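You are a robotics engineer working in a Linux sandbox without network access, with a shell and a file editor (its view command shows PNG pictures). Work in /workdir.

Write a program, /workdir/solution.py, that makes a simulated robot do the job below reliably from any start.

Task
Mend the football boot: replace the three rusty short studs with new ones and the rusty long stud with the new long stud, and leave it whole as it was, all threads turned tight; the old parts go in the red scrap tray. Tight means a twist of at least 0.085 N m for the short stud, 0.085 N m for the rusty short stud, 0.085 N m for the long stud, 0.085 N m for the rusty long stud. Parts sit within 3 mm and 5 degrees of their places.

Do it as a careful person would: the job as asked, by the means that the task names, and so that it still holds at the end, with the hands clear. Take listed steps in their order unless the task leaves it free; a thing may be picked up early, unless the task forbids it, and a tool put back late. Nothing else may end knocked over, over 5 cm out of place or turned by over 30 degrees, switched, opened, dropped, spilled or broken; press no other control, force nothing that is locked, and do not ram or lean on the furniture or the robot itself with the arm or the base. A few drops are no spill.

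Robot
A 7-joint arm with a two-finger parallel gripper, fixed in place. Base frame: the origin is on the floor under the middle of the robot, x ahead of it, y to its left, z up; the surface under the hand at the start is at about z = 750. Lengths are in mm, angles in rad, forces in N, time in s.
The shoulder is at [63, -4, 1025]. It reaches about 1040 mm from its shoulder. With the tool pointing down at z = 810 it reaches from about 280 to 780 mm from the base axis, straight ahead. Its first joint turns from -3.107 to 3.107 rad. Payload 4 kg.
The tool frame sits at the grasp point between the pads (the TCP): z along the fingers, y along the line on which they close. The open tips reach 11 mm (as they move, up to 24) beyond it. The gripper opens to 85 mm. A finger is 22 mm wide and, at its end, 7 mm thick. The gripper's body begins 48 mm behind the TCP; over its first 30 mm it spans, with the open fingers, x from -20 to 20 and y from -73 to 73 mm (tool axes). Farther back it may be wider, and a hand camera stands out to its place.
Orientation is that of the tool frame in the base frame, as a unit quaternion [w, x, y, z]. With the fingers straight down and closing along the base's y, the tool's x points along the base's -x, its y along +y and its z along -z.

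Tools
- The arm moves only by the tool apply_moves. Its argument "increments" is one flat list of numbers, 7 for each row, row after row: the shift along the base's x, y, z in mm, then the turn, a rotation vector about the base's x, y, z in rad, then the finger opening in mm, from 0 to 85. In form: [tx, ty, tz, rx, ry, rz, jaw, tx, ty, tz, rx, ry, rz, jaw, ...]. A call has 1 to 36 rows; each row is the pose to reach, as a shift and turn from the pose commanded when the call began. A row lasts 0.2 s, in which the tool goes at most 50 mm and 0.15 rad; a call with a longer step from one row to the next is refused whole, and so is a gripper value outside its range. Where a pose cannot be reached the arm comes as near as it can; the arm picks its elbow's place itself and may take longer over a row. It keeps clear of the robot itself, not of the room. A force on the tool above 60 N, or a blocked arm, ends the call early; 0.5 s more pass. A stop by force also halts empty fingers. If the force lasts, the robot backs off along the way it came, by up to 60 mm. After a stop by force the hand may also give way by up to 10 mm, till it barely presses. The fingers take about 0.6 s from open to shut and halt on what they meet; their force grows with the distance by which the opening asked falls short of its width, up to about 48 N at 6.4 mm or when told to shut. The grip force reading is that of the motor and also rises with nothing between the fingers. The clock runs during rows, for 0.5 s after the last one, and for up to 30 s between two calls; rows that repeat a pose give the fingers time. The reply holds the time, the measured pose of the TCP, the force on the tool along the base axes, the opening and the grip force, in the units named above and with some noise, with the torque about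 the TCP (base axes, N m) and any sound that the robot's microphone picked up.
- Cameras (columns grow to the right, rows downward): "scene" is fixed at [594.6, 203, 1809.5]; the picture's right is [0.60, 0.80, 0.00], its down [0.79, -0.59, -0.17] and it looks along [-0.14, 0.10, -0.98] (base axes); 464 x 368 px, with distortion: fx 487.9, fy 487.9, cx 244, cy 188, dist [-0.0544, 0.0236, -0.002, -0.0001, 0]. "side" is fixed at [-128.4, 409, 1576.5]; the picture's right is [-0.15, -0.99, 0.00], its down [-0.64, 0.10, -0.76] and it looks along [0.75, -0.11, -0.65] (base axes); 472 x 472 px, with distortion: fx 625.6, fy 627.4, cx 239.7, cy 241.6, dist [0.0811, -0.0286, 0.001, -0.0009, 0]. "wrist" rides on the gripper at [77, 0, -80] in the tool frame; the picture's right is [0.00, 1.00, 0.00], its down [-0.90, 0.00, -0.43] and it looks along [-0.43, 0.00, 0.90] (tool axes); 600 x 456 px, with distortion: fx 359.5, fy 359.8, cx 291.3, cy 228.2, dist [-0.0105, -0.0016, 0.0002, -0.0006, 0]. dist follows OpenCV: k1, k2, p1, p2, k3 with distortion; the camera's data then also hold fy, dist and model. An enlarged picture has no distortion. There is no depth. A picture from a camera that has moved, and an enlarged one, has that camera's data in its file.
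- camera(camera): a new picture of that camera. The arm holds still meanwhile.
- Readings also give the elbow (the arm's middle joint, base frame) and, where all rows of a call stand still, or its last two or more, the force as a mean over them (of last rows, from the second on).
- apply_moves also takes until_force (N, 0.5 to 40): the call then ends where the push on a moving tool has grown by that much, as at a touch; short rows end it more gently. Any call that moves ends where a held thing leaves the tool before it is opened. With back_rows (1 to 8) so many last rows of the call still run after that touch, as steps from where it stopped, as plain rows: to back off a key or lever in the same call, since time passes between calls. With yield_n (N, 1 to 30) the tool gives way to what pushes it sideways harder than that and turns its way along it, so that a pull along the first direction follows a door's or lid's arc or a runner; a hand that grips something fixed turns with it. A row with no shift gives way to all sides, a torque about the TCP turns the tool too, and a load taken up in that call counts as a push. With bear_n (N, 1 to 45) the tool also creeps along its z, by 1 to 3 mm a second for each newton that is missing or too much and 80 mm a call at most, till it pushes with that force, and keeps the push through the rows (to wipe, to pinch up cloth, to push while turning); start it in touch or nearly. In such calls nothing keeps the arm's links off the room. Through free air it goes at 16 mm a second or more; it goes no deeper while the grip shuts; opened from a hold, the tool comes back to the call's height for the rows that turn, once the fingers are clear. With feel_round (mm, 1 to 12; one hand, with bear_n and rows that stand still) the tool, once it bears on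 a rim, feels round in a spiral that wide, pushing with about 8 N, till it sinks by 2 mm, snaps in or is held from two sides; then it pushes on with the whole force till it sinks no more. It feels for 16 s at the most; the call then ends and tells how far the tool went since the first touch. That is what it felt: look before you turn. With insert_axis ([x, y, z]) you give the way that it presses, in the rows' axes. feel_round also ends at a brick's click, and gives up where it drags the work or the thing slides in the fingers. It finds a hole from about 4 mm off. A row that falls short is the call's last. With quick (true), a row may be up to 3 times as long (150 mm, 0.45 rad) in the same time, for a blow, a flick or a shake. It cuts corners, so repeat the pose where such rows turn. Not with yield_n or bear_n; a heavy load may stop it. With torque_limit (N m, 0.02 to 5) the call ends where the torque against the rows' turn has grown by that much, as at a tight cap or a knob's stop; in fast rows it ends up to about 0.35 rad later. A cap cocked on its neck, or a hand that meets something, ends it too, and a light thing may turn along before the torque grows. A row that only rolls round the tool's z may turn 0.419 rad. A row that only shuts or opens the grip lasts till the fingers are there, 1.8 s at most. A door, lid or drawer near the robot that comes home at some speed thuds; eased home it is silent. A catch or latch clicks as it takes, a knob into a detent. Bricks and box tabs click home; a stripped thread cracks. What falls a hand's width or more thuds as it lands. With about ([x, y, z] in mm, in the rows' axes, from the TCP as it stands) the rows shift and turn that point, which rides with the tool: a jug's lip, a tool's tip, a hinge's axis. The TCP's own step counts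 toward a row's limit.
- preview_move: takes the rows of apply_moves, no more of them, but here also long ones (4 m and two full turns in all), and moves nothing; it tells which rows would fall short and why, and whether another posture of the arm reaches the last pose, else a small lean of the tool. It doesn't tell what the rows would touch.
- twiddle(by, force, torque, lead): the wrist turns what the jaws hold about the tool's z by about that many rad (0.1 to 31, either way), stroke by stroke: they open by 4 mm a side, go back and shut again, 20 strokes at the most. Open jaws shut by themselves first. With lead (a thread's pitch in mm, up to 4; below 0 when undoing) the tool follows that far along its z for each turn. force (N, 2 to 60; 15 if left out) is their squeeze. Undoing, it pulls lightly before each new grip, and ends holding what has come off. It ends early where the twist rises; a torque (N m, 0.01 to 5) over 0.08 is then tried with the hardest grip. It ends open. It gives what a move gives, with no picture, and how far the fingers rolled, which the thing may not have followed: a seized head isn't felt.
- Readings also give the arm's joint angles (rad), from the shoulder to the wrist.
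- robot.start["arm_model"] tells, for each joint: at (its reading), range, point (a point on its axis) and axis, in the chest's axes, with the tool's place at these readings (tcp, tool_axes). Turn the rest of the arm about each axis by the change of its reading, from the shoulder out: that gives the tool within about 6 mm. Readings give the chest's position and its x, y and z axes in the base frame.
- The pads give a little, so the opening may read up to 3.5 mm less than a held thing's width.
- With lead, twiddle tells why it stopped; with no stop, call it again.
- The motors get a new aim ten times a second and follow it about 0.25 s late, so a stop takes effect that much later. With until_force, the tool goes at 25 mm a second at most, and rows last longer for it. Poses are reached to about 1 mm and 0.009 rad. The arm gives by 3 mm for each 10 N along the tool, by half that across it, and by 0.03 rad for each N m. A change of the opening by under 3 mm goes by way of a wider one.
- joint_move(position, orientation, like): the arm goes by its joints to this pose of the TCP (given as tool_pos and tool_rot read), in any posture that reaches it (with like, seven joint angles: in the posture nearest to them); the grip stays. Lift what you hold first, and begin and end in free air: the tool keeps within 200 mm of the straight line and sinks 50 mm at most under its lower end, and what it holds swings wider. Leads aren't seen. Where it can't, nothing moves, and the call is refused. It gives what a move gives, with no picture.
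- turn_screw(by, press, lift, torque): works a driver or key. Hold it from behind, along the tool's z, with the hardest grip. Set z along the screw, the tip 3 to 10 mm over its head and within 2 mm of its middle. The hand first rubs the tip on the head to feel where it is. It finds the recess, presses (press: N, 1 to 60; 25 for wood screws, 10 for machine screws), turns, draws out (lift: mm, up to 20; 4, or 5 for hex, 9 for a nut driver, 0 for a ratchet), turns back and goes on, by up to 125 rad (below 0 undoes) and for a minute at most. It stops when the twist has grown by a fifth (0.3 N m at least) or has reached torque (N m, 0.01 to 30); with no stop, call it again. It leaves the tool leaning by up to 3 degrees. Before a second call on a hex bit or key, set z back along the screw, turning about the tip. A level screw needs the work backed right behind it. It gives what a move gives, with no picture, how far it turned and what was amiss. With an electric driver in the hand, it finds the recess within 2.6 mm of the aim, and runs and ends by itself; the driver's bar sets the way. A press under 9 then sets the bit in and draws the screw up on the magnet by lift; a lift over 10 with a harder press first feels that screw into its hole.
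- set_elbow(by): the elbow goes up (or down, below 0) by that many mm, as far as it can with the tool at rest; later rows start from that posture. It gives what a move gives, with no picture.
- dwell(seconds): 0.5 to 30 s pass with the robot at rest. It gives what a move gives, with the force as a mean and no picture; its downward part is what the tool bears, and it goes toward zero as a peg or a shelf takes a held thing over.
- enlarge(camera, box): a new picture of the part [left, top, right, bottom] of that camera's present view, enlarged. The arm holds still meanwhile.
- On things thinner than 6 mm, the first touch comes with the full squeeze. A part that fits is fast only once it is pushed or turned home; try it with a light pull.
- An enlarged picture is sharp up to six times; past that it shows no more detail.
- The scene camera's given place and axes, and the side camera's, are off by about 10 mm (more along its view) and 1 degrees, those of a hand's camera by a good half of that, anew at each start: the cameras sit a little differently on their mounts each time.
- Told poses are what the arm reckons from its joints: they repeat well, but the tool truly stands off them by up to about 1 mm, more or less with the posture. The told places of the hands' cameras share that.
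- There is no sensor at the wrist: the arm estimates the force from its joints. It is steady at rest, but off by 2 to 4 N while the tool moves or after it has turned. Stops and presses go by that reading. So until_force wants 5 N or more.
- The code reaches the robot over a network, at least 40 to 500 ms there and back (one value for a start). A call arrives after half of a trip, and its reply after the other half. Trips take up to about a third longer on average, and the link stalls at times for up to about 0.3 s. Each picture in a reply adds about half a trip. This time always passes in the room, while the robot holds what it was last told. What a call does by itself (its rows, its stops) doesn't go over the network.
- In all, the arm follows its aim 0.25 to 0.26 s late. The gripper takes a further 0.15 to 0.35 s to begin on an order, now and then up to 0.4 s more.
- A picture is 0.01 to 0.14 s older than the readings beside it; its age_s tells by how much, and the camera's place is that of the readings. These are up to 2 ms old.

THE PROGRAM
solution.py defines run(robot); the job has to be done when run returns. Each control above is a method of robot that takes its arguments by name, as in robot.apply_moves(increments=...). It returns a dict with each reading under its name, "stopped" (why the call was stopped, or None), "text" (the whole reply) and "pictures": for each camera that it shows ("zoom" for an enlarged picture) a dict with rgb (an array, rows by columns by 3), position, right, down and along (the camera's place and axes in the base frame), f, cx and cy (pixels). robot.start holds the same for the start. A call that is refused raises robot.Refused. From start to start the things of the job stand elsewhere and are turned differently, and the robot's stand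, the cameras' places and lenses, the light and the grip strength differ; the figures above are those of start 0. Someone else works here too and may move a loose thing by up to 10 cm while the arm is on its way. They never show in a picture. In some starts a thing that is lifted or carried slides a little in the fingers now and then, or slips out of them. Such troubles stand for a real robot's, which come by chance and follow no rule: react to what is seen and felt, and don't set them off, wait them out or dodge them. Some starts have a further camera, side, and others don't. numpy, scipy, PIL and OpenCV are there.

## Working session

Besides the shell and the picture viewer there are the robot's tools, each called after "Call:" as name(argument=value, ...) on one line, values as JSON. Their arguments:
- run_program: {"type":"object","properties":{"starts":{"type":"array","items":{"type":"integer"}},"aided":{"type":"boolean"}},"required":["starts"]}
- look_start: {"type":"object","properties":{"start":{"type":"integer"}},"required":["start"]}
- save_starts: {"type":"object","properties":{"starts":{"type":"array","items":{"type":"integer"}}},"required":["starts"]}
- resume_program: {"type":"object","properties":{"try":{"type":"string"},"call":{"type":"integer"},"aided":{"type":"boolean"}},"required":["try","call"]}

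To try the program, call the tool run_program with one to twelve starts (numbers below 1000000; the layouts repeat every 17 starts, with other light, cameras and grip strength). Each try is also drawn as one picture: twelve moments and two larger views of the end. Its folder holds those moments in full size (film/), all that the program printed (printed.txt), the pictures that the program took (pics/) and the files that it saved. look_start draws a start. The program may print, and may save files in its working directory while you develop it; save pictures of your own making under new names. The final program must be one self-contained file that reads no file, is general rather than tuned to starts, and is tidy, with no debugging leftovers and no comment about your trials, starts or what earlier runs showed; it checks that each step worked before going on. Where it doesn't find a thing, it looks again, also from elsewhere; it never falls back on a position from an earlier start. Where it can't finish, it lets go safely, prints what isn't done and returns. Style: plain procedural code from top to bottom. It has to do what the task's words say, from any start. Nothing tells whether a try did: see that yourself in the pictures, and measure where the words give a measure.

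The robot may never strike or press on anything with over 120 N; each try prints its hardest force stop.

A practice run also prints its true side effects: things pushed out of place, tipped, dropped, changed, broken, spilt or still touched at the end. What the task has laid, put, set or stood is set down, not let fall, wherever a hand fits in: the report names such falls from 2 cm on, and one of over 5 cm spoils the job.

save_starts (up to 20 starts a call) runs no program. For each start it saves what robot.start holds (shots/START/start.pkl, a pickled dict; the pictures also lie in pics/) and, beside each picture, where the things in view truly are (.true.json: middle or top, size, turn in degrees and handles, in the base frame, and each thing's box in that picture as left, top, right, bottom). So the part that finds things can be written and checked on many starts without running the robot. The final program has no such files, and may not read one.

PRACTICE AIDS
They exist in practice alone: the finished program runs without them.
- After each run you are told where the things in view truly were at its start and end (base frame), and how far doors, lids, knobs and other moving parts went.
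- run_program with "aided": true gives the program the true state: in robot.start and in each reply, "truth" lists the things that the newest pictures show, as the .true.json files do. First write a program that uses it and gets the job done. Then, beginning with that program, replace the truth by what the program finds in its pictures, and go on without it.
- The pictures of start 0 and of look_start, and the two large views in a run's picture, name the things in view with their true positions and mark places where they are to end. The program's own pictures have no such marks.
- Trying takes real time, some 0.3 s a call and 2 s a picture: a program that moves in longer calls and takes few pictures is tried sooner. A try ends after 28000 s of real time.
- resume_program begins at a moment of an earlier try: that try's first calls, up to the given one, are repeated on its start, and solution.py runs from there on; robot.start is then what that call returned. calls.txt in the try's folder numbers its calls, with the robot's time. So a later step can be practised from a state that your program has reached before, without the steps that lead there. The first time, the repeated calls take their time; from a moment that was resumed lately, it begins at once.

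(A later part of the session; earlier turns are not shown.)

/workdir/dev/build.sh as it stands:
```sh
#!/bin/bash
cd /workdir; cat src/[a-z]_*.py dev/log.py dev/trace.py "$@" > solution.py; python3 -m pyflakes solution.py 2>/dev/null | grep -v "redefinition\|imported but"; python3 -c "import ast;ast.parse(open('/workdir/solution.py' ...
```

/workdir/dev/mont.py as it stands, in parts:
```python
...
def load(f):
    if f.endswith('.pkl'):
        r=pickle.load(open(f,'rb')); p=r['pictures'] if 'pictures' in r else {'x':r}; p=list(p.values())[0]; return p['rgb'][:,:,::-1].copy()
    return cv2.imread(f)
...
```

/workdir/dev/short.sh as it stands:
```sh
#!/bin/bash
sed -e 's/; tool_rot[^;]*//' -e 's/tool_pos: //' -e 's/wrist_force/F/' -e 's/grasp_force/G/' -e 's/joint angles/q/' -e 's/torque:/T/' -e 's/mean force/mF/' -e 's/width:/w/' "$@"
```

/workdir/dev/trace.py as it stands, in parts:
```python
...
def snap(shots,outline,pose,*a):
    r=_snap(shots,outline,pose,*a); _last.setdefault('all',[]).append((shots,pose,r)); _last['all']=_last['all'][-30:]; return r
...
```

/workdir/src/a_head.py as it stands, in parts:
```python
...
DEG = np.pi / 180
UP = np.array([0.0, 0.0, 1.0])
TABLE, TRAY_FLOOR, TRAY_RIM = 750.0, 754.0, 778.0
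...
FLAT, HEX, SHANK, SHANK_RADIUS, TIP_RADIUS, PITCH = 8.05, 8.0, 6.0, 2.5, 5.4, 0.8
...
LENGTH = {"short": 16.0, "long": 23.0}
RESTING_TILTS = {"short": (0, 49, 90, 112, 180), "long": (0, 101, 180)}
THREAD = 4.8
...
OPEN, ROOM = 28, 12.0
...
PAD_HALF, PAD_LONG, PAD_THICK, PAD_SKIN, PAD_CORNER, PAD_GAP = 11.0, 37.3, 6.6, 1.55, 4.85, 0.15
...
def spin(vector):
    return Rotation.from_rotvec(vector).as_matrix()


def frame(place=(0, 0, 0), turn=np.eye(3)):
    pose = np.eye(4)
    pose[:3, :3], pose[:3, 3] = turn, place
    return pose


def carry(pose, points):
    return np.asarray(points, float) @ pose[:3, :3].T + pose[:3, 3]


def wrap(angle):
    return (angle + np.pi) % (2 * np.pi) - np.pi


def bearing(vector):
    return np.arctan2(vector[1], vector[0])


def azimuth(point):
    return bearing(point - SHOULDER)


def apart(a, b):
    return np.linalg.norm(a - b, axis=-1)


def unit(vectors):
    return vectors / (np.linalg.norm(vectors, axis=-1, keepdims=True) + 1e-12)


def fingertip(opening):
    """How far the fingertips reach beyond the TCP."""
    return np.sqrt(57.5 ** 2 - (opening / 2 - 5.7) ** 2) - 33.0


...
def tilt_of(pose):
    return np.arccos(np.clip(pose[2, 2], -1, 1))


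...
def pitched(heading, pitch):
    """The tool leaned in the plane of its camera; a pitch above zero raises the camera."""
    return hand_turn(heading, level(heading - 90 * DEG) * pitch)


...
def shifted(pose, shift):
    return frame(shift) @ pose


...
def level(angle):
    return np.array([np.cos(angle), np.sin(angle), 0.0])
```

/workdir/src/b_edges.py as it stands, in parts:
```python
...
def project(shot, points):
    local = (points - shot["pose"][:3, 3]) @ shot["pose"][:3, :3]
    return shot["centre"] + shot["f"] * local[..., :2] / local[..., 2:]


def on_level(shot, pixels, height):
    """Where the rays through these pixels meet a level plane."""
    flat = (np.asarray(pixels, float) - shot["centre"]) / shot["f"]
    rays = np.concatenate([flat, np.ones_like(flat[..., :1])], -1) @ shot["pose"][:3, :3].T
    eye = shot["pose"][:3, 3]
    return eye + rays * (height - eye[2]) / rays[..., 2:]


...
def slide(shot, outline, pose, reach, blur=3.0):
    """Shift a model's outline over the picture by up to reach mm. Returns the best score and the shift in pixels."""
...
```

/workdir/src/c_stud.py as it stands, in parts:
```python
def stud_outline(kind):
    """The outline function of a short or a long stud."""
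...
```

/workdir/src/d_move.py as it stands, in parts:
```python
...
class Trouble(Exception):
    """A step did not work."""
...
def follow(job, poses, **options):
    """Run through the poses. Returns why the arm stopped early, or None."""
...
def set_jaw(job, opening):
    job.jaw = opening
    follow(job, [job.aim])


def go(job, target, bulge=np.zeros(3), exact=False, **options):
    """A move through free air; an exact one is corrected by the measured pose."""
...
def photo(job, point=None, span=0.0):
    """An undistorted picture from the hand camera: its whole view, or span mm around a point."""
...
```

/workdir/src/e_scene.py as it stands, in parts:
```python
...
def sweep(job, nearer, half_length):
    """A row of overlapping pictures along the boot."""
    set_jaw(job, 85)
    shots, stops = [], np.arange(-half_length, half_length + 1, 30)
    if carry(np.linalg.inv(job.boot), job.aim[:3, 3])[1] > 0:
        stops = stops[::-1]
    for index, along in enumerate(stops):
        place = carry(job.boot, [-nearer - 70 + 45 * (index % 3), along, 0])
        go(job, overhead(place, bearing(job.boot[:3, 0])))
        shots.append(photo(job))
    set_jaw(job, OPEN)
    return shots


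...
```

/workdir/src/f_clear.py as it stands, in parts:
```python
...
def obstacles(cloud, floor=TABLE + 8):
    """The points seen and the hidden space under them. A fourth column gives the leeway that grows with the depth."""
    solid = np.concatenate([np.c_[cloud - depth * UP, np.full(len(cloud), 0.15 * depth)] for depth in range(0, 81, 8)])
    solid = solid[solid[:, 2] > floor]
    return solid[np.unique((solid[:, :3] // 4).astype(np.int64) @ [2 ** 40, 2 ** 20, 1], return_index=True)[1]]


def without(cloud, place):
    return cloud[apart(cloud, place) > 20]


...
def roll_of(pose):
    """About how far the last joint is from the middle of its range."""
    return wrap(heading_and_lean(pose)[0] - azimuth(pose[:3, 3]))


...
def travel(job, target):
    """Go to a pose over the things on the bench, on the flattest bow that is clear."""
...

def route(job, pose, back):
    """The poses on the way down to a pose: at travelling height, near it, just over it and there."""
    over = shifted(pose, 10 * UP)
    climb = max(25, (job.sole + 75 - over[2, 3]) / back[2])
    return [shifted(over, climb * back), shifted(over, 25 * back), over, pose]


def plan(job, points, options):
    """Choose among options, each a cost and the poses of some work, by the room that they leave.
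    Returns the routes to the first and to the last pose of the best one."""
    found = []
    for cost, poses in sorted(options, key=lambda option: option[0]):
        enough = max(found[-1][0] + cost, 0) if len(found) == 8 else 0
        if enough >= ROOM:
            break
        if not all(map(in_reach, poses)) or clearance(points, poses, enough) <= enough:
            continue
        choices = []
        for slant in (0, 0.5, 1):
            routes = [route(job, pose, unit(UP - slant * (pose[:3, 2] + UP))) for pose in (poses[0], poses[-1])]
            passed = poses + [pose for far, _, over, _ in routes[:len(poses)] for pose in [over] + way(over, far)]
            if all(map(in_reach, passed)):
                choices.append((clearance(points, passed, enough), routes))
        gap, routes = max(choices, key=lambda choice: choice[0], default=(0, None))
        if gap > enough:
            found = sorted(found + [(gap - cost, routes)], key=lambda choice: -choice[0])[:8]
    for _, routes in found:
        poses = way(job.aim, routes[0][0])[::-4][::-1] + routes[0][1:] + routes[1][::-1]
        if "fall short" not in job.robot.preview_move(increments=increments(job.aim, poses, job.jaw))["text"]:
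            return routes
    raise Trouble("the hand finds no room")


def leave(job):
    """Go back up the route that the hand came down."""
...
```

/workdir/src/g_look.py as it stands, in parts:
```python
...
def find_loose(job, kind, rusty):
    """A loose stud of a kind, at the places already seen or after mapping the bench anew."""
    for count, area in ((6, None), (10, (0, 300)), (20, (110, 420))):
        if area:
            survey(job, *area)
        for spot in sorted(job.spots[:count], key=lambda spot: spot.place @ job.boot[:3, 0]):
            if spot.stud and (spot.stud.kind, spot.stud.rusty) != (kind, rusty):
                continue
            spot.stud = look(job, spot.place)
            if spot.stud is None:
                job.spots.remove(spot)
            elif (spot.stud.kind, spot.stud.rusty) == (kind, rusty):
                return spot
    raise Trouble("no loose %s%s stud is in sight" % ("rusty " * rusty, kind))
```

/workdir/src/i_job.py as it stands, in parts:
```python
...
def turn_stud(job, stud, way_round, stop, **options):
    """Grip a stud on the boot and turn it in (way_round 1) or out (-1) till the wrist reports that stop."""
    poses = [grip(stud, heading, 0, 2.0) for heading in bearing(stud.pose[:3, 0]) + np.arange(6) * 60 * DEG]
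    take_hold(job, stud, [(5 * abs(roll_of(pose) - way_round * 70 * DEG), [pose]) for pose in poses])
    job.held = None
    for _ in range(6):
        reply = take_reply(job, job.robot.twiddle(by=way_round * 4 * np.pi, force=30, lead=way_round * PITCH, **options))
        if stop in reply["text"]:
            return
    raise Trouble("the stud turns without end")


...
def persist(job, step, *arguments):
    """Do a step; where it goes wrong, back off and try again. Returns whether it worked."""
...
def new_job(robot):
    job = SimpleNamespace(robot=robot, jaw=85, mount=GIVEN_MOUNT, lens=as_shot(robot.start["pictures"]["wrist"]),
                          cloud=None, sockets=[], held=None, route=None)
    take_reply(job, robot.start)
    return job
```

```bash
cd /workdir && python3 - <<'E'
import re
def sub(f,a,b):
    s=open(f).read(); assert s.count(a)==1,(f,a,s.count(a)); open(f,'w').write(s.replace(a,b))
sub('src/a_head.py','RESTING_TILTS = {"short": (0, 49, 90, 112, 180), "long": (0, 101, 180)}','RESTING_TILTS = {"short": (0, 90, 112, 49, 180), "long": (0, 101, 180)}')
sub('src/f_clear.py','''def route(job, pose, back):
    """The poses on the way down to a pose: at travelling height, near it, just over it and there."""
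    over = shifted(pose, 10 * UP)
    climb = max(25, (job.sole + 75 - over[2, 3]) / back[2])
''','''def route(job, pose, slant, inward):
    """The poses on the way down to a pose: at travelling height, near it, just over it and there.
    The way is upright, or slants toward the tool's own axis or toward the robot."""
    over = shifted(pose, 10 * UP)
    back = unit(UP - slant * (pose[:3, 2] + UP) - inward * level(azimuth(pose[:3, 3])))
    climb = max(25, (job.sole + 70 - over[2, 3]) / back[2])
''')
sub('src/f_clear.py','''        for slant in (0, 0.5, 1):
            routes = [route(job, pose, unit(UP - slant * (pose[:3, 2] + UP))) for pose in (poses[0], poses[-1])]
''','''        for slants in ((0, 0), (0, 0.35), (0.5, 0), (1, 0)):
            routes = [route(job, pose, *slants) for pose in (poses[0], poses[-1])]
''')
sub('src/e_scene.py','''    set_jaw(job, 85)
    shots, stops''','''    set_jaw(job, 0 if job.held else 85)
    shots, stops''')
sub('src/e_scene.py','''    set_jaw(job, OPEN)
    return shots''','''    set_jaw(job, 0 if job.held else OPEN)
    return shots''')
E
python3 - <<'E'
import pickle,glob,numpy as np
for f in sorted(glob.glob('/workdir/shots/*/start.pkl'))[:40:3]:
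    s=pickle.load(open(f,'rb')); m=s['arm_model']
    print(f.split('/')[-2], s['chest position'], np.round(s['chest axes'][0],3), list(s['pictures']), )
print(m)
E
cat dev/t16.py dev/lay.py
```

```text
0 [-0.0, -0.1, 1024.7] [1. 0. 0.] ['scene', 'wrist', 'side']
11 [-0.0, -0.0, 1024.9] [1. 0. 0.] ['scene', 'wrist', 'side']
14 [0.2, 0.0, 1024.7] [1. 0. 0.] ['scene', 'wrist', 'side']
2 [0.1, -0.2, 1024.8] [1. 0. 0.] ['scene', 'wrist', 'side']
5 [-0.1, 0.2, 1024.7] [1. 0. 0.] ['scene', 'wrist', 'side']
8 [0.0, 0.0, 1024.8] [1. 0. 0.] ['scene', 'wrist', 'side']
{'at': [1.95058, -0.40439, 1.27479, 1.56539, 0.38991, 1.69157, 2.49216], 'range': [[-3.05433, 3.05433], [-2.19911, 2.19911], [-3.05433, 3.05433], [0.03491, 2.53073], [-3.05433, 3.05433], [-2.04204, 2.04204], [-3.05433, 3.05433]], 'point': [[60.0, 0.0, -128.4], [65.0, 2.0, 0.0], [101.6, -72.5, 193.4], [128.5, -144.9, 389.2], [289.3, -14.9, 416.6], [372.8, 48.9, 429.3], [372.7, 48.9, 261.8]], 'axis': [[0.0, 0.0, 1.0], [-0.9288, -0.3707, 0.0], [-0.1458, 0.3654, -0.9194], [-0.597, 0.7086, 0.3763], [-0.7897, -0.6017, -0.1198], [-0.6059, 0.7955, -0.0011], [-0.0002, 0.0013, 1.0]], 'slides': [False, False, False, False, False, False, False], 'tcp': [372.8, 48.7, 119.8], 'tool_axes': [[-1.0, -0.0016, -0.0002], [-0.0016, 1.0, -0.0013], [0.0002, -0.0013, -1.0]]}
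exec(open('/workdir/dev/t.py').read())
import time,json
class R:
    Refused=Exception
    def preview_move(s,increments): return dict(text='ok')
def why(points,poses,B):
    best=(99,)
    for pose in poses:
        middle_x, half_x, half_y, rounding, middle_z, half_z, margin = HAND.T
        x,y,z=carry(np.linalg.inv(pose),points[:,:3]).T[...,None]
        x, y, z = abs(x - middle_x) - half_x, abs(y) - half_y, abs(z - middle_z) - half_z
        beside = np.hypot(np.maximum(x, 0), np.maximum(y, 0)) + np.minimum(np.maximum(x, y), 0) - rounding
        gaps = np.where(z > 0, np.hypot(np.maximum(beside, 0), z), beside) - margin + points[:, 3:]
        i,j=np.unravel_index(gaps.argmin(),gaps.shape)
        if gaps.min()<best[0]: best=(gaps.min(),j,carry(np.linalg.inv(B),points[i,:3]).round().astype(int).tolist(),points[i,3])
    return 'box %d %s +%.0f '%best[1:]
q=np.load('/workdir/my/bootcloud.npy')
q=q[~((q[:,2]<800)&(q[:,0]<85)&((q[:,0]<-25)|((q[:,1]>50)&(q[:,1]<190))))]
q=q[cKDTree(q).query(q,[40])[0][:,0]<5]
for st in range(17):
    things={}
    for f in glob.glob('/workdir/shots/%d/pics/*.true.json'%st):
        d=json.load(open(f)); d=d if isinstance(d,list) else d.get('things',d)
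        for t in d:
            if 'centre' in t: things[(t['name'],tuple(t['centre']))]=t
    o=np.array([t for k,t in things.items() if k[0]=='rusty long stud'][0]['centre'],float)
    a=bearing(np.array([t for k,t in things.items() if k[0]=='long stud' and t['centre'][2]>900][0]['centre'])-o)
    B=frame([o[0],o[1],0],spin(UP*a))
    studs=[]
    for k,x in things.items():
        if 'stud' in x['name'] and 'rack' not in x['name'] and x['centre'][2]<800 and x['tilt']<10:
            kind='long' if 'long' in x['name'] else 'short'; turn=spin((x['yaw']+30)*DEG*UP)
            pose=frame(np.array(x['centre'])-turn[:,2]*(LENGTH[kind]-6)/2,turn)
            studs.append(SimpleNamespace(pose=pose,kind=kind,place=carry(pose,7*UP)))
    studs.sort(key=lambda s:(s.kind=='long',carry(np.linalg.inv(B),s.place)[0]))
    sp=[carry(s.pose,np.concatenate([strokes(ring(9,8)+ring(5.5,LENGTH[s.kind]),2)[0]])) for s in studs]
    job=SimpleNamespace(robot=R(),boot=B,cloud=thinned(np.concatenate([carry(B,q)]+sp)),sole=905.,jaw=28,aim=overhead(B[:3,3],a))
    out='%2d '%st
    for s in studs:
        t=time.time(); pts=around(job,s)
        if s.kind=='short' and carry(np.linalg.inv(B),s.place)[0]<20: job.cloud=without(job.cloud,s.place); continue
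        try:
            r,_=plan(job,pts,grips(s)); p=r[-1]; h,l=heading_and_lean(p)
            out+='| %s h%4.0f p%3.0f g%4.1f f%3.0f %.0fs '%(carry(np.linalg.inv(B),s.place)[:2].round().astype(int).tolist(),wrap(h-a)/DEG,l@level(h-90*DEG)/DEG,clearance(pts,r+way(r[2],r[0])),apart(r[0][:2,3],p[:2,3]),time.time()-t)
            out+=why(pts,r+way(r[2],r[0]),B)
        except Trouble as e: out+='| %s NONE '%carry(np.linalg.inv(B),s.place)[:2].round()
        job.cloud=without(job.cloud,s.place)
    print(out,flush=True)
import json,glob,numpy as np
for st in range(17):
    things={}
    for f in glob.glob('shots/%d/pics/*.true.json'%st):
        d=json.load(open(f)); d=d if isinstance(d,list) else d.get('things',d)
        for t in d: things[(t['name'],tuple(t.get('centre',t.get('top',[0]))))]=t
    if st==0: print(list(things.values())[0]); print(set(k[0] for k in things))
    rl=[t for k,t in things.items() if k[0]=='rusty long stud'][0]; o=np.array(rl['centre'],float)
    gl=[t for k,t in things.items() if k[0]=='long stud' and t['centre'][2]>900][0]
    x=np.array(gl['centre'])-o; a=np.arctan2(x[1],x[0]); R=np.array([[np.cos(a),np.sin(a)],[-np.sin(a),np.cos(a)]])
    s='%2d o=%s a=%4.0f '%(st,o[:2],np.degrees(a))
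    for k,t in things.items():
        t.setdefault('centre',t.get('top') or t.get('middle') or t.get('bottom') or [0,0,0])
        if ('stud' in k[0] and t['centre'][2]<800) or 'tray' in k[0]:
            s+=' %s%s'%(k[0][:6],np.round(R@(np.array(t['centre'])-o)[:2]).astype(int).tolist())
            if 'tray' in k[0] or 'rack' in k[0]: s+='/%d'%((t['yaw']-np.degrees(a))%180)
    print(s)
```

```bash
cd /workdir && cat > src/h_hand.py <<'E'


# ---------------------------------------------------------------- holding studs

def hexagon_height(tilt):
    """How high the middle of a stud's hexagon is over the lowest part of that hexagon."""
    return FLAT * np.sin(tilt) + HEX / 2 * abs(np.cos(tilt))


def grip(pose, heading, pitch, gap=0.8, depth=None):
    """The tool's pose with the pads on a stud's hexagon and their lower corner gap mm over that hexagon's lowest part.
    With depth, the pads end that far past the hexagon's middle."""
    turn, side, high = pitched(heading, pitch), 1 if pitch >= 0 else -1, hexagon_height(tilt_of(pose)) - gap
    beyond = -PAD_HALF * np.cos(2 * pitch) * abs(np.cos(2 * pitch))
    if depth:
        beyond = (depth - high * np.cos(pitch)) / np.sin(pitch)
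    corner = carry(pose, HEX / 2 * UP) - high * UP + side * beyond * level(heading)
    return frame(corner - turn @ [-side * PAD_HALF, 0, fingertip(16)], turn)


def grips(pose, to_stand):
    """The grips on a loose stud, each with its cost. If it is to be stood up, those that allow it come first."""
    tilt, shankward = tilt_of(pose) / DEG, bearing(-pose[:3, 2])
    if 10 < tilt < 170:
        options = [(15 + abs(pitch) / 10, grip(pose, shankward + flip, pitch * DEG))
                   for flip in (0, np.pi) for pitch in range(-40, 61, 10)]
        options += [((tilt - pitch) / 10, grip(pose, shankward, pitch * DEG, depth=3))
                    for pitch in range(63, 40, -4) if to_stand and tilt - pitch < 43]
    else:
        best = 40 if to_stand and tilt > 170 else 0
        options = [(abs(pitch - best) / 12 + abs((twist + 30) % 60 - 30) / 10,
                    grip(pose, bearing(pose[:3, 0]) + twist * DEG, pitch * DEG))
                   for twist in range(0, 360, 6) for pitch in (-20, -10, 0, 6, 12, 20, 30, 40, 50, 60, 66)]
    return [(cost + abs(roll_of(tool)), [tool]) for cost, tool in options]


def around(job, stud):
    """The obstacles that matter to a hand on this stud."""
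    return obstacles(without(job.cloud, stud.place), carry(stud.pose, HEX / 2 * UP)[2] + 3)


def take_hold(job, stud, options):
    """Come down on a stud by the best of the grips, aim anew from close by, and shut the fingers."""
    (far, near, over, there), _ = plan(job, around(job, stud), options)
    travel(job, far)
    job.route = [far, near, over]
    go(job, near, until_force=15)
    shot, outline, origin = photo(job, stud.place, 60), stud_outline(stud.kind), stud.pose[:3, 3]
    shift = on_level(shot, project(shot, origin) + slide(shot, outline, stud.pose, 9)[1], origin[2]) - origin
    pose, score = snap([shot], outline, shifted(stud.pose, shift), np.diag([3, 3, 0, 0, 0, 0.1])[[0, 1, 5]])
    if score < 0.35:
        raise Trouble("the stud is no longer there")
    fix = pose @ np.linalg.inv(stud.pose)
    job.route[2] = fix @ over
    go(job, fix @ over, exact=True, until_force=15)
    go(job, fix @ there, exact=True, until_force=15)
    hold = np.linalg.inv(job.aim) @ pose
    hold[1, 3] = 0
    stud.pose, stud.hold, job.held = pose, hold, stud
    set_jaw(job, 0)
    feel_hold(job)
    if job.reply["width"] < 17:
        stud.hold = hold @ frame(turn=spin(UP * wrap(6 * (bearing(hold[1, :2]) - 90 * DEG)) / 6))


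def feel_hold(job):
    if not 13 < job.reply["width"] < 20.5:
        job.held = None
        raise Trouble("the fingers do not hold the stud")


def let_go(job):
    job.held = None
    set_jaw(job, OPEN)
    leave(job)


def see_hold(job):
    """Look how the stud sits between the fingers."""
    feel_hold(job)
    stud = job.held
    shot = photo(job, carry(job.aim @ stud.hold, 7 * UP), 50)
    shot["pose"], outline, fits = job.mount, stud_outline(stud.kind), []
    for pitch in np.arange(-30, 31, 10) * DEG:
        guess = frame(carry(stud.hold, HEX / 2 * UP), spin([0, pitch, 0]) @ stud.hold[:3, :3]) @ frame(-HEX / 2 * UP)
        freedom = [(1, 0, 0, 0, 0, 0), (0, 0, 1, 0, 0, 0), (0, 0, 0, *0.1 * guess[:3, 2])]
        pose, score = snap([shot], outline, guess, freedom, (24, 16, 8, 5, 3, 2))
        fits.append((score - 0.1 * (abs(pitch) > 0.1), pose))
    score, pose = max(fits, key=lambda fit: fit[0])
    if score > 0.35 and abs(pose - stud.hold)[:3].max() > 1.5:
        stud.hold = pose


def bring(job, points, options):
    """Carry the held stud to where the best of the options takes it, and lower it till it touches.
    Returns how far short of that place it touched, and the option's way out."""
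    (far, near, over, there), out = plan(job, points, options)
    target = there @ job.held.hold
    travel(job, far)
    feel_hold(job)
    job.route = [far, near, over]
    go(job, near, until_force=15)
    see_hold(job)
    pose = target @ np.linalg.inv(job.held.hold)
    if apart(pose[:3, :3], there[:3, :3]).max() > 12 * DEG:
        raise Trouble("the stud has turned in the fingers")
    go(job, shifted(pose, 9 * UP), exact=True, until_force=15)
    if not follow(job, [shifted(job.aim, -1.1 * step * UP) for step in range(1, 21)], until_force=8):
        raise Trouble("the stud touches nothing")
    feel_hold(job)
    return job.aim[2, 3] - pose[2, 3], out


def pick_up(job, kind, rusty):
    """Find a loose stud and lift it."""
    spot = find_loose(job, kind, rusty)
    take_hold(job, spot.stud, grips(spot.stud.pose, not rusty))
    job.spots = [other for other in job.spots if other is not spot]
    job.cloud = without(job.cloud, spot.stud.place)
    leave(job)
    see_hold(job)


def upright_pitch(stud):
    """The tool's pitch at which the held stud stands upright."""
    return np.arctan2(stud.hold[0, 2], -stud.hold[2, 2])


def set_aside(job):
    """Lay the held stud on the bare bench, so that the hand can take it there by a grip that stands it up."""
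    stud, tilt, options = job.held, RESTING_TILTS[job.held.kind][1] * DEG, []
    centre = carry(stud.hold, HEX / 2 * UP)
    for place in carry(job.boot, [(x, y, 0) for x in (-170, -130, -90) for y in range(-160, 161, 40)]):
        place[2] = TABLE + hexagon_height(tilt)
        if apart(job.cloud[job.cloud[:, 2] > TABLE + 5, :2], place[:2]).min() < 45:
            continue
        for roll in np.arange(-150, 151, 30) * DEG:
            for pitch in wrap(upright_pitch(stud) + np.array([tilt, -tilt])):
                turn = pitched(azimuth(place) + roll, pitch)
                tool = frame(place - turn @ centre, turn)
                laid = tool @ stud.hold
                options.append((abs(pitch) + abs(roll) / 2, [tool, grip(laid, bearing(-laid[:3, 2]), 63 * DEG, depth=3)]))
    bring(job, obstacles(job.cloud), options)
    job.spots = [SimpleNamespace(place=carry(job.aim @ stud.hold, 7 * UP), stud=None)] + job.spots
    let_go(job)
E
python3 - <<'E'
def sub(f,a,b):
    s=open(f).read(); assert s.count(a)==1,(f,a,s.count(a)); open(f,'w').write(s.replace(a,b))
sub('/workdir/src/g_look.py','''            if spot.stud is None:
                job.spots.remove(spot)
            elif''','''            if spot.stud is None:
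                job.spots = [other for other in job.spots if other is not spot]
            elif not area and apart(spot.stud.place, spot.place) > 10:
                break
            elif''')
sub('/workdir/src/i_job.py','poses = [grip(stud, heading, 0, 2.0)','poses = [grip(stud.pose, heading, 0, 2.0)')
E
```

```text
(no output)
```

```bash
cd /workdir && cat > dev/x2.py <<'E'


def run(robot):
    job=new_job(robot)
    if not persist(job,get_ready): return
    socket=sorted((s for s in job.sockets if s.rusty),key=lambda s:-np.linalg.norm(s.place[:2]))[0]
    print(persist(job,take_out,socket), round(job.reply['t']))
    print(persist(job,put_in,socket), round(job.reply['t']))
E
dev/build.sh dev/x2.py
```

```text
(no output)
```

Call:
run_program(starts=[2,4], aided=true)

```text
start 2: the program ran to its end; ended at 391 s after 154 calls; force stops 0; side effects: rusty stud is still touched; picture: runs/014_start2/film.png
truly, at the start (base frame, mm): short stud middle [513.0, 152.0, 761.0], turned 89.0 degrees; short stud middle [559.0, 233.0, 775.0], turned -90.0 degrees; short stud middle [549.0, -36.0, 918.0], turned 0.0 degrees; short stud middle [589.0, 195.0, 775.0], turned -90.0 degrees; long stud middle [619.0, 233.0, 778.0], turned -90.0 degrees; long stud middle [599.0, 94.0, 922.0], turned 0.0 degrees; rusty short stud middle [555.0, -88.0, 918.0], turned 0.0 degrees; rusty short stud middle [601.0, -88.0, 918.0], turned 0.0 degrees; rusty short stud middle [607.0, -36.0, 918.0], turned 0.0 degrees; rusty long stud middle [556.0, 94.0, 922.0], turned 0.0 degrees; scrap tray top [582.0, -205.0, 754.0], turned -90.0 degrees
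truly, at the end (base frame, mm): short stud middle [513.0, 152.0, 761.0], turned 89.0 degrees; short stud middle [559.0, 233.0, 775.0], turned -90.0 degrees; short stud middle [549.0, -36.0, 918.0], turned 0.0 degrees; short stud middle [589.0, 195.0, 775.0], turned -90.0 degrees; long stud middle [619.0, 233.0, 778.0], turned -90.0 degrees; long stud middle [599.0, 94.0, 922.0], turned 0.0 degrees; rusty short stud middle [555.0, -88.0, 918.0], turned 0.0 degrees; rusty short stud middle [601.0, -88.0, 918.0], turned 0.0 degrees; rusty short stud middle [584.0, -72.0, 958.0], turned -51.0 degrees; rusty long stud middle [556.0, 94.0, 922.0], turned 0.0 degrees; scrap tray top [582.0, -205.0, 754.0], turned -90.0 degrees; conditioner bottle pump middle [690.0, -119.0, 897.0], slid to -0.0 (shut 0.0, open 11.0); lid middle [746.0, -153.0, 921.0], turned 78.0 degrees; lid middle [687.0, -31.0, 811.0], turned 90.0 degrees; conditioner bottle middle [688.0, -118.0, 813.0], turned 110.0 degrees; lid middle [689.0, 9.0, 811.0], turned 90.0 degrees
truly, parts that move: conditioner bottle pump slides from 0 (shut) to 11 (open) mm: -0 at the start, -0 to -0 on the way, -0 at the end; water mister trigger turns from 0 (shut) to 22 (open) degrees: -0 at the start, -0 to -0 on the way, -0 at the end; white foam cleaner bottle pump slides from 0 (shut) to 11 (open) mm: -0 at the start, -0 to -0 on the way, -0 at the end; amber soap bottle pump slides from 0 (shut) to 11 (open) mm: -0 at the start, -0 to -0 on the way, -0 at the end; acetone dish pump slides from 0 (shut) to 6 (open) mm: -0 at the start, -0 to -0 on the way, -0 at the end
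take out: the arm stopped on its way: None
take out: the arm stopped on its way: None
take out: the arm stopped on its way: None
take out: the arm stopped on its way: None
take out: the arm stopped on its way: None
False 374
put in: the hand finds no room
put in: the hand finds no room
put in: the hand finds no room
put in: the hand finds no room
put in: the hand finds no room
False 391

start 4: the program ran to its end; ended at 639 s after 177 calls; force stops 1, the hardest at 60 N; side effects: none; picture: runs/014_start4/film.png
truly, at the start (base frame, mm): short stud middle [592.0, 219.0, 761.0], turned 24.0 degrees; short stud middle [665.0, 164.0, 775.0], turned -94.0 degrees; short stud middle [649.0, -86.0, 918.0], turned 0.0 degrees; short stud middle [692.0, 124.0, 775.0], turned -94.0 degrees; long stud middle [724.0, 159.0, 778.0], turned -94.0 degrees; long stud middle [699.0, 44.0, 922.0], turned 0.0 degrees; rusty short stud middle [655.0, -138.0, 918.0], turned 0.0 degrees; rusty short stud middle [701.0, -138.0, 918.0], turned 0.0 degrees; rusty short stud middle [707.0, -86.0, 918.0], turned 0.0 degrees; rusty long stud middle [656.0, 44.0, 922.0], turned 0.0 degrees; scrap tray top [580.0, -180.0, 754.0], turned 70.0 degrees; water mister trigger middle [685.0, 233.0, 915.0], turned to -0.0 degrees (shut 0.0, open 22.0)
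truly, at the end (base frame, mm): short stud middle [701.0, -138.0, 918.0], turned 153.0 degrees; short stud middle [665.0, 164.0, 775.0], turned -94.0 degrees; short stud middle [649.0, -86.0, 918.0], turned 0.0 degrees; short stud middle [692.0, 124.0, 775.0], turned -94.0 degrees; long stud middle [724.0, 159.0, 778.0], turned -94.0 degrees; long stud middle [699.0, 44.0, 922.0], turned 0.0 degrees; rusty short stud middle [655.0, -138.0, 918.0], turned 0.0 degrees; rusty short stud middle [571.0, -190.0, 765.0], turned -21.0 degrees; rusty short stud middle [707.0, -86.0, 918.0], turned 0.0 degrees; rusty long stud middle [656.0, 44.0, 922.0], turned 0.0 degrees; scrap tray top [580.0, -180.0, 754.0], turned 70.0 degrees; conditioner bottle pump middle [790.0, -169.0, 897.0], slid to -0.0 (shut 0.0, open 11.0); lid middle [846.0, -203.0, 921.0], turned 78.0 degrees; conditioner bottle middle [788.0, -168.0, 813.0], turned 110.0 degrees; lid middle [787.0, -81.0, 811.0], turned 90.0 degrees; white foam cleaner bottle pump middle [820.0, -296.0, 947.0], slid to -0.0 (shut 0.0, open 11.0)
truly, parts that move: water mister trigger turns from 0 (shut) to 22 (open) degrees: -0 at the start, -0 to -0 on the way, -0 at the end; conditioner bottle pump slides from 0 (shut) to 11 (open) mm: -0 at the start, -0 to -0 on the way, -0 at the end; amber soap bottle pump slides from 0 (shut) to 11 (open) mm: -0 at the start, -0 to -0 on the way, -0 at the end; acetone dish pump slides from 0 (shut) to 6 (open) mm: -0 at the start, -0 to -0 on the way, -0 at the end; white foam cleaner bottle pump slides from 0 (shut) to 11 (open) mm: -0 at the start, -0 to -0 on the way, -0 at the end
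True 372
put in: the thread has not taken
put in: the arm stopped on its way: stopped in row 7: the arm was blocked; the commanded pose is now the measured one
put in: the arm stopped on its way: stopped in row 6: the force on the tool passed its limit at 60 N (the readings are from after the stop); the commanded pose is now the measured one
put in: the fingers do not hold the stud
put in: the stud turns without end
False 639
```

```bash
cd /workdir; dev/short.sh runs/014_start2/log.txt | grep -n "twiddle\|>>" | cut -c1-420 | tail -32; echo; dev/short.sh runs/014_start2/log.txt | grep -B4 -m1 "TROUBLE" | cut -c1-600
```

```text
56:    >> survey sole 905.56 tray [579.94, -214.35, 778.0] on sole 6 spots [[618.0, 229.0, 781.0], [562.0, 229.0, 778.0], [514.0, 151.0, 764.0], [591.0, 194.0, 780.0], [535.0, -241.0, 768.0], [526.0, 186.0, 769.0], [631.0, -244.0, 768.0], [602.0, 243.0, 769.0]]
61:    >> identify id002 [598.39, 93.88, 925.47] long False 0.59 -0.01 [600.19, 93.54, 913.77] tilt 0.0 TRUTH long stud err [1.2, -0.5, 0.3] yaw 0.0(90) tilt 0(0) cpu 1.61
66:    >> identify id003 [550.6, -36.59, 921.66] short False 0.69 -0.01 [549.52, -36.73, 913.46] tilt 0.0 TRUTH short stud err [0.5, -0.7, 0.5] yaw 0.0(90) tilt 0(0) cpu 0.28
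71:    >> identify id004 [555.97, -88.18, 920.08] short True 0.66 0.27 [555.73, -88.79, 913.49] tilt 0.0 TRUTH rusty short stud err [0.7, -0.8, 0.5] yaw 0.0(30) tilt 0(0) cpu 0.27
76:    >> identify id005 [601.52, -88.58, 920.55] short True 0.61 0.27 [601.47, -88.49, 914.19] tilt 0.0 TRUTH rusty short stud err [0.5, -0.5, 1.2] yaw 0.0(30) tilt 0(0) cpu 0.29
81:    >> identify id006 [607.58, -36.37, 920.19] short True 0.62 0.27 [607.78, -36.69, 913.83] tilt 0.0 TRUTH rusty short stud err [0.8, -0.7, 0.8] yaw 0.0(30) tilt 0(0) cpu 0.28
86:    >> identify id007 [557.48, 94.18, 923.05] long True 0.62 0.27 [557.18, 93.19, 912.95] tilt 0.0 TRUTH rusty long stud err [1.2, -0.8, -0.5] yaw 0.0(30) tilt 0(0) cpu 0.28
91:    >> identify id008 [607.78, -36.69, 920.83] short True 0.62 0.27 [607.62, -36.56, 914.02] tilt 0.0 TRUTH rusty short stud err [0.6, -0.6, 1.0] yaw 0.0(30) tilt 0(0) cpu 0.28
93:    >> plan [607.62, -36.56, 940.48] roll -86.16 pitch 0.0 far [607.62, -36.56, 975.56] gap 12.0 cpu 0.02
102:    >> close009 moved [-0.19, -0.33, 0.0] score 0.68 width 16.0 TRUTH rusty short stud err [0.4, -0.9, 1.0] yaw 0.0(30) tilt 0(0)
103:#93 twiddle {'by': -12.566370614359172, 'force': 30, 'lead': -0.8} | t: 196.0 ; [607.3, -36.3, 942.9] ; F: [0.9, -0.6, 0.3] ; mF: [0.92, -0.57, 0.37] ; T [0.17, 0.14, -0.15] ; w 24.8 ; G: 0.1 ; q: [-0.304, 0.7, -0.443, 1.251, 0.284, 1.262, 1.428] ; fingers rolled: -12.566 ; strokes: 6
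104:#94 twiddle {'by': -12.566370614359172, 'force': 30, 'lead': -0.8} | t: 266.1 ; [607.5, -36.2, 944.8] ; F: [0.6, -0.7, -0.1] ; mF: [0.6, -0.79, 0.13] ; T [0.13, -0.03, -0.1] ; w 24.8 ; G: 0.1 ; q: [-0.265, 0.693, -0.375, 1.236, 0.243, 1.276, 1.456] ; fingers rolled: -12.566 ; strokes: 6
105:#95 twiddle {'by': -12.566370614359172, 'force': 30, 'lead': -0.8} | t: 336.1 ; [607.9, -36.5, 947.1] ; F: [2.1, -0.6, 0.5] ; mF: [1.84, -0.58, 0.39] ; T [0.17, 0.26, -0.15] ; w 24.8 ; G: 0.0 ; q: [-0.248, 0.691, -0.349, 1.225, 0.232, 1.288, 1.461] ; fingers rolled: -12.566 ; strokes: 6
106:#96 twiddle {'by': -12.566370614359172, 'force': 30, 'lead': -0.8} | t: 357.8 ; [607.2, -36.9, 953.9] ; F: [4.2, 2.1, 0.8] ; T [-0.25, 0.55, -0.26] ; w 16.0 ; G: 52.0 ; q: [-0.422, 0.763, -0.724, 1.208, 0.482, 1.363, 2.864] ; fingers rolled: -4.712 ; strokes: 3 ; stopped: it has come off its thread and is still held
109:    >> hold010 [-0.15, 0.0, 27.18] -> [-0.15, 0.0, 27.18] pitch 0.08 -> 0.08 best 0.43 TRUTH rusty short stud err [-0.3, 0.2, 2.5] yaw -90.0(-61) tilt 3(1)
112:    >> TROUBLE ('the arm stopped on its way: None',)
115:    >> TROUBLE ('the arm stopped on its way: None',)
118:    >> TROUBLE ('the arm stopped on its way: None',)
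121:    >> TROUBLE ('the arm stopped on its way: None',)
124:    >> TROUBLE ('the arm stopped on its way: None',)
134:    >> TROUBLE ('the hand finds no room',)
144:    >> TROUBLE ('the hand finds no room',)
154:    >> TROUBLE ('the hand finds no room',)
164:    >> TROUBLE ('the hand finds no room',)
174:    >> TROUBLE ('the hand finds no room',)

#98 enlarge {'box': [234, 240, 378, 349]} | 4.15 times; it has an f, cx and cy of its own
    >> hold010 [-0.15, 0.0, 27.18] -> [-0.15, 0.0, 27.18] pitch 0.08 -> 0.08 best 0.43 TRUTH rusty short stud err [-0.3, 0.2, 2.5] yaw -90.0(-61) tilt 3(1)
#99 apply_moves {'increments': 20, 'last': [-67.33, -130.68, 29.66, -0.21, -0.02, 2.3, 0.0]} | t: 362.8 ; [587.2, -72.7, 983.3] ; F: [5.0, 5.3, 2.0] ; T [-0.72, 0.62, -0.15] ; w 16.0 ; G: 51.7 ; q: [-0.642, 1.312, -2.021, 1.293, 1.466, 2.051, 3.058] ; out of reach, approached as far as the arm can: row 7 (row 7: joint 6, 7 at its end (1 is at the shoulder); short by 10.0 mm and 0.157 rad)
#100 apply_moves {'increments': 5, 'last': [-13.47, -26.14, 5.93, -0.1, -0.0, 0.45, 0.0]} | t: 363.7 ; [586.2, -72.3, 983.5] ; F: [4.7, 4.8, 2.0] ; T [-0.57, 0.56, -0.32] ; w 16.0 ; G: 51.6 ; q: [-0.641, 1.309, -2.018, 1.299, 1.466, 2.051, 3.061] ; out of reach, approached as far as the arm can: row 1 (row 1: joint 6, 7 at its end (1 is at the shoulder); short by 7.0 mm and 0.105 rad)
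    >> TROUBLE ('the arm stopped on its way: None',)
```

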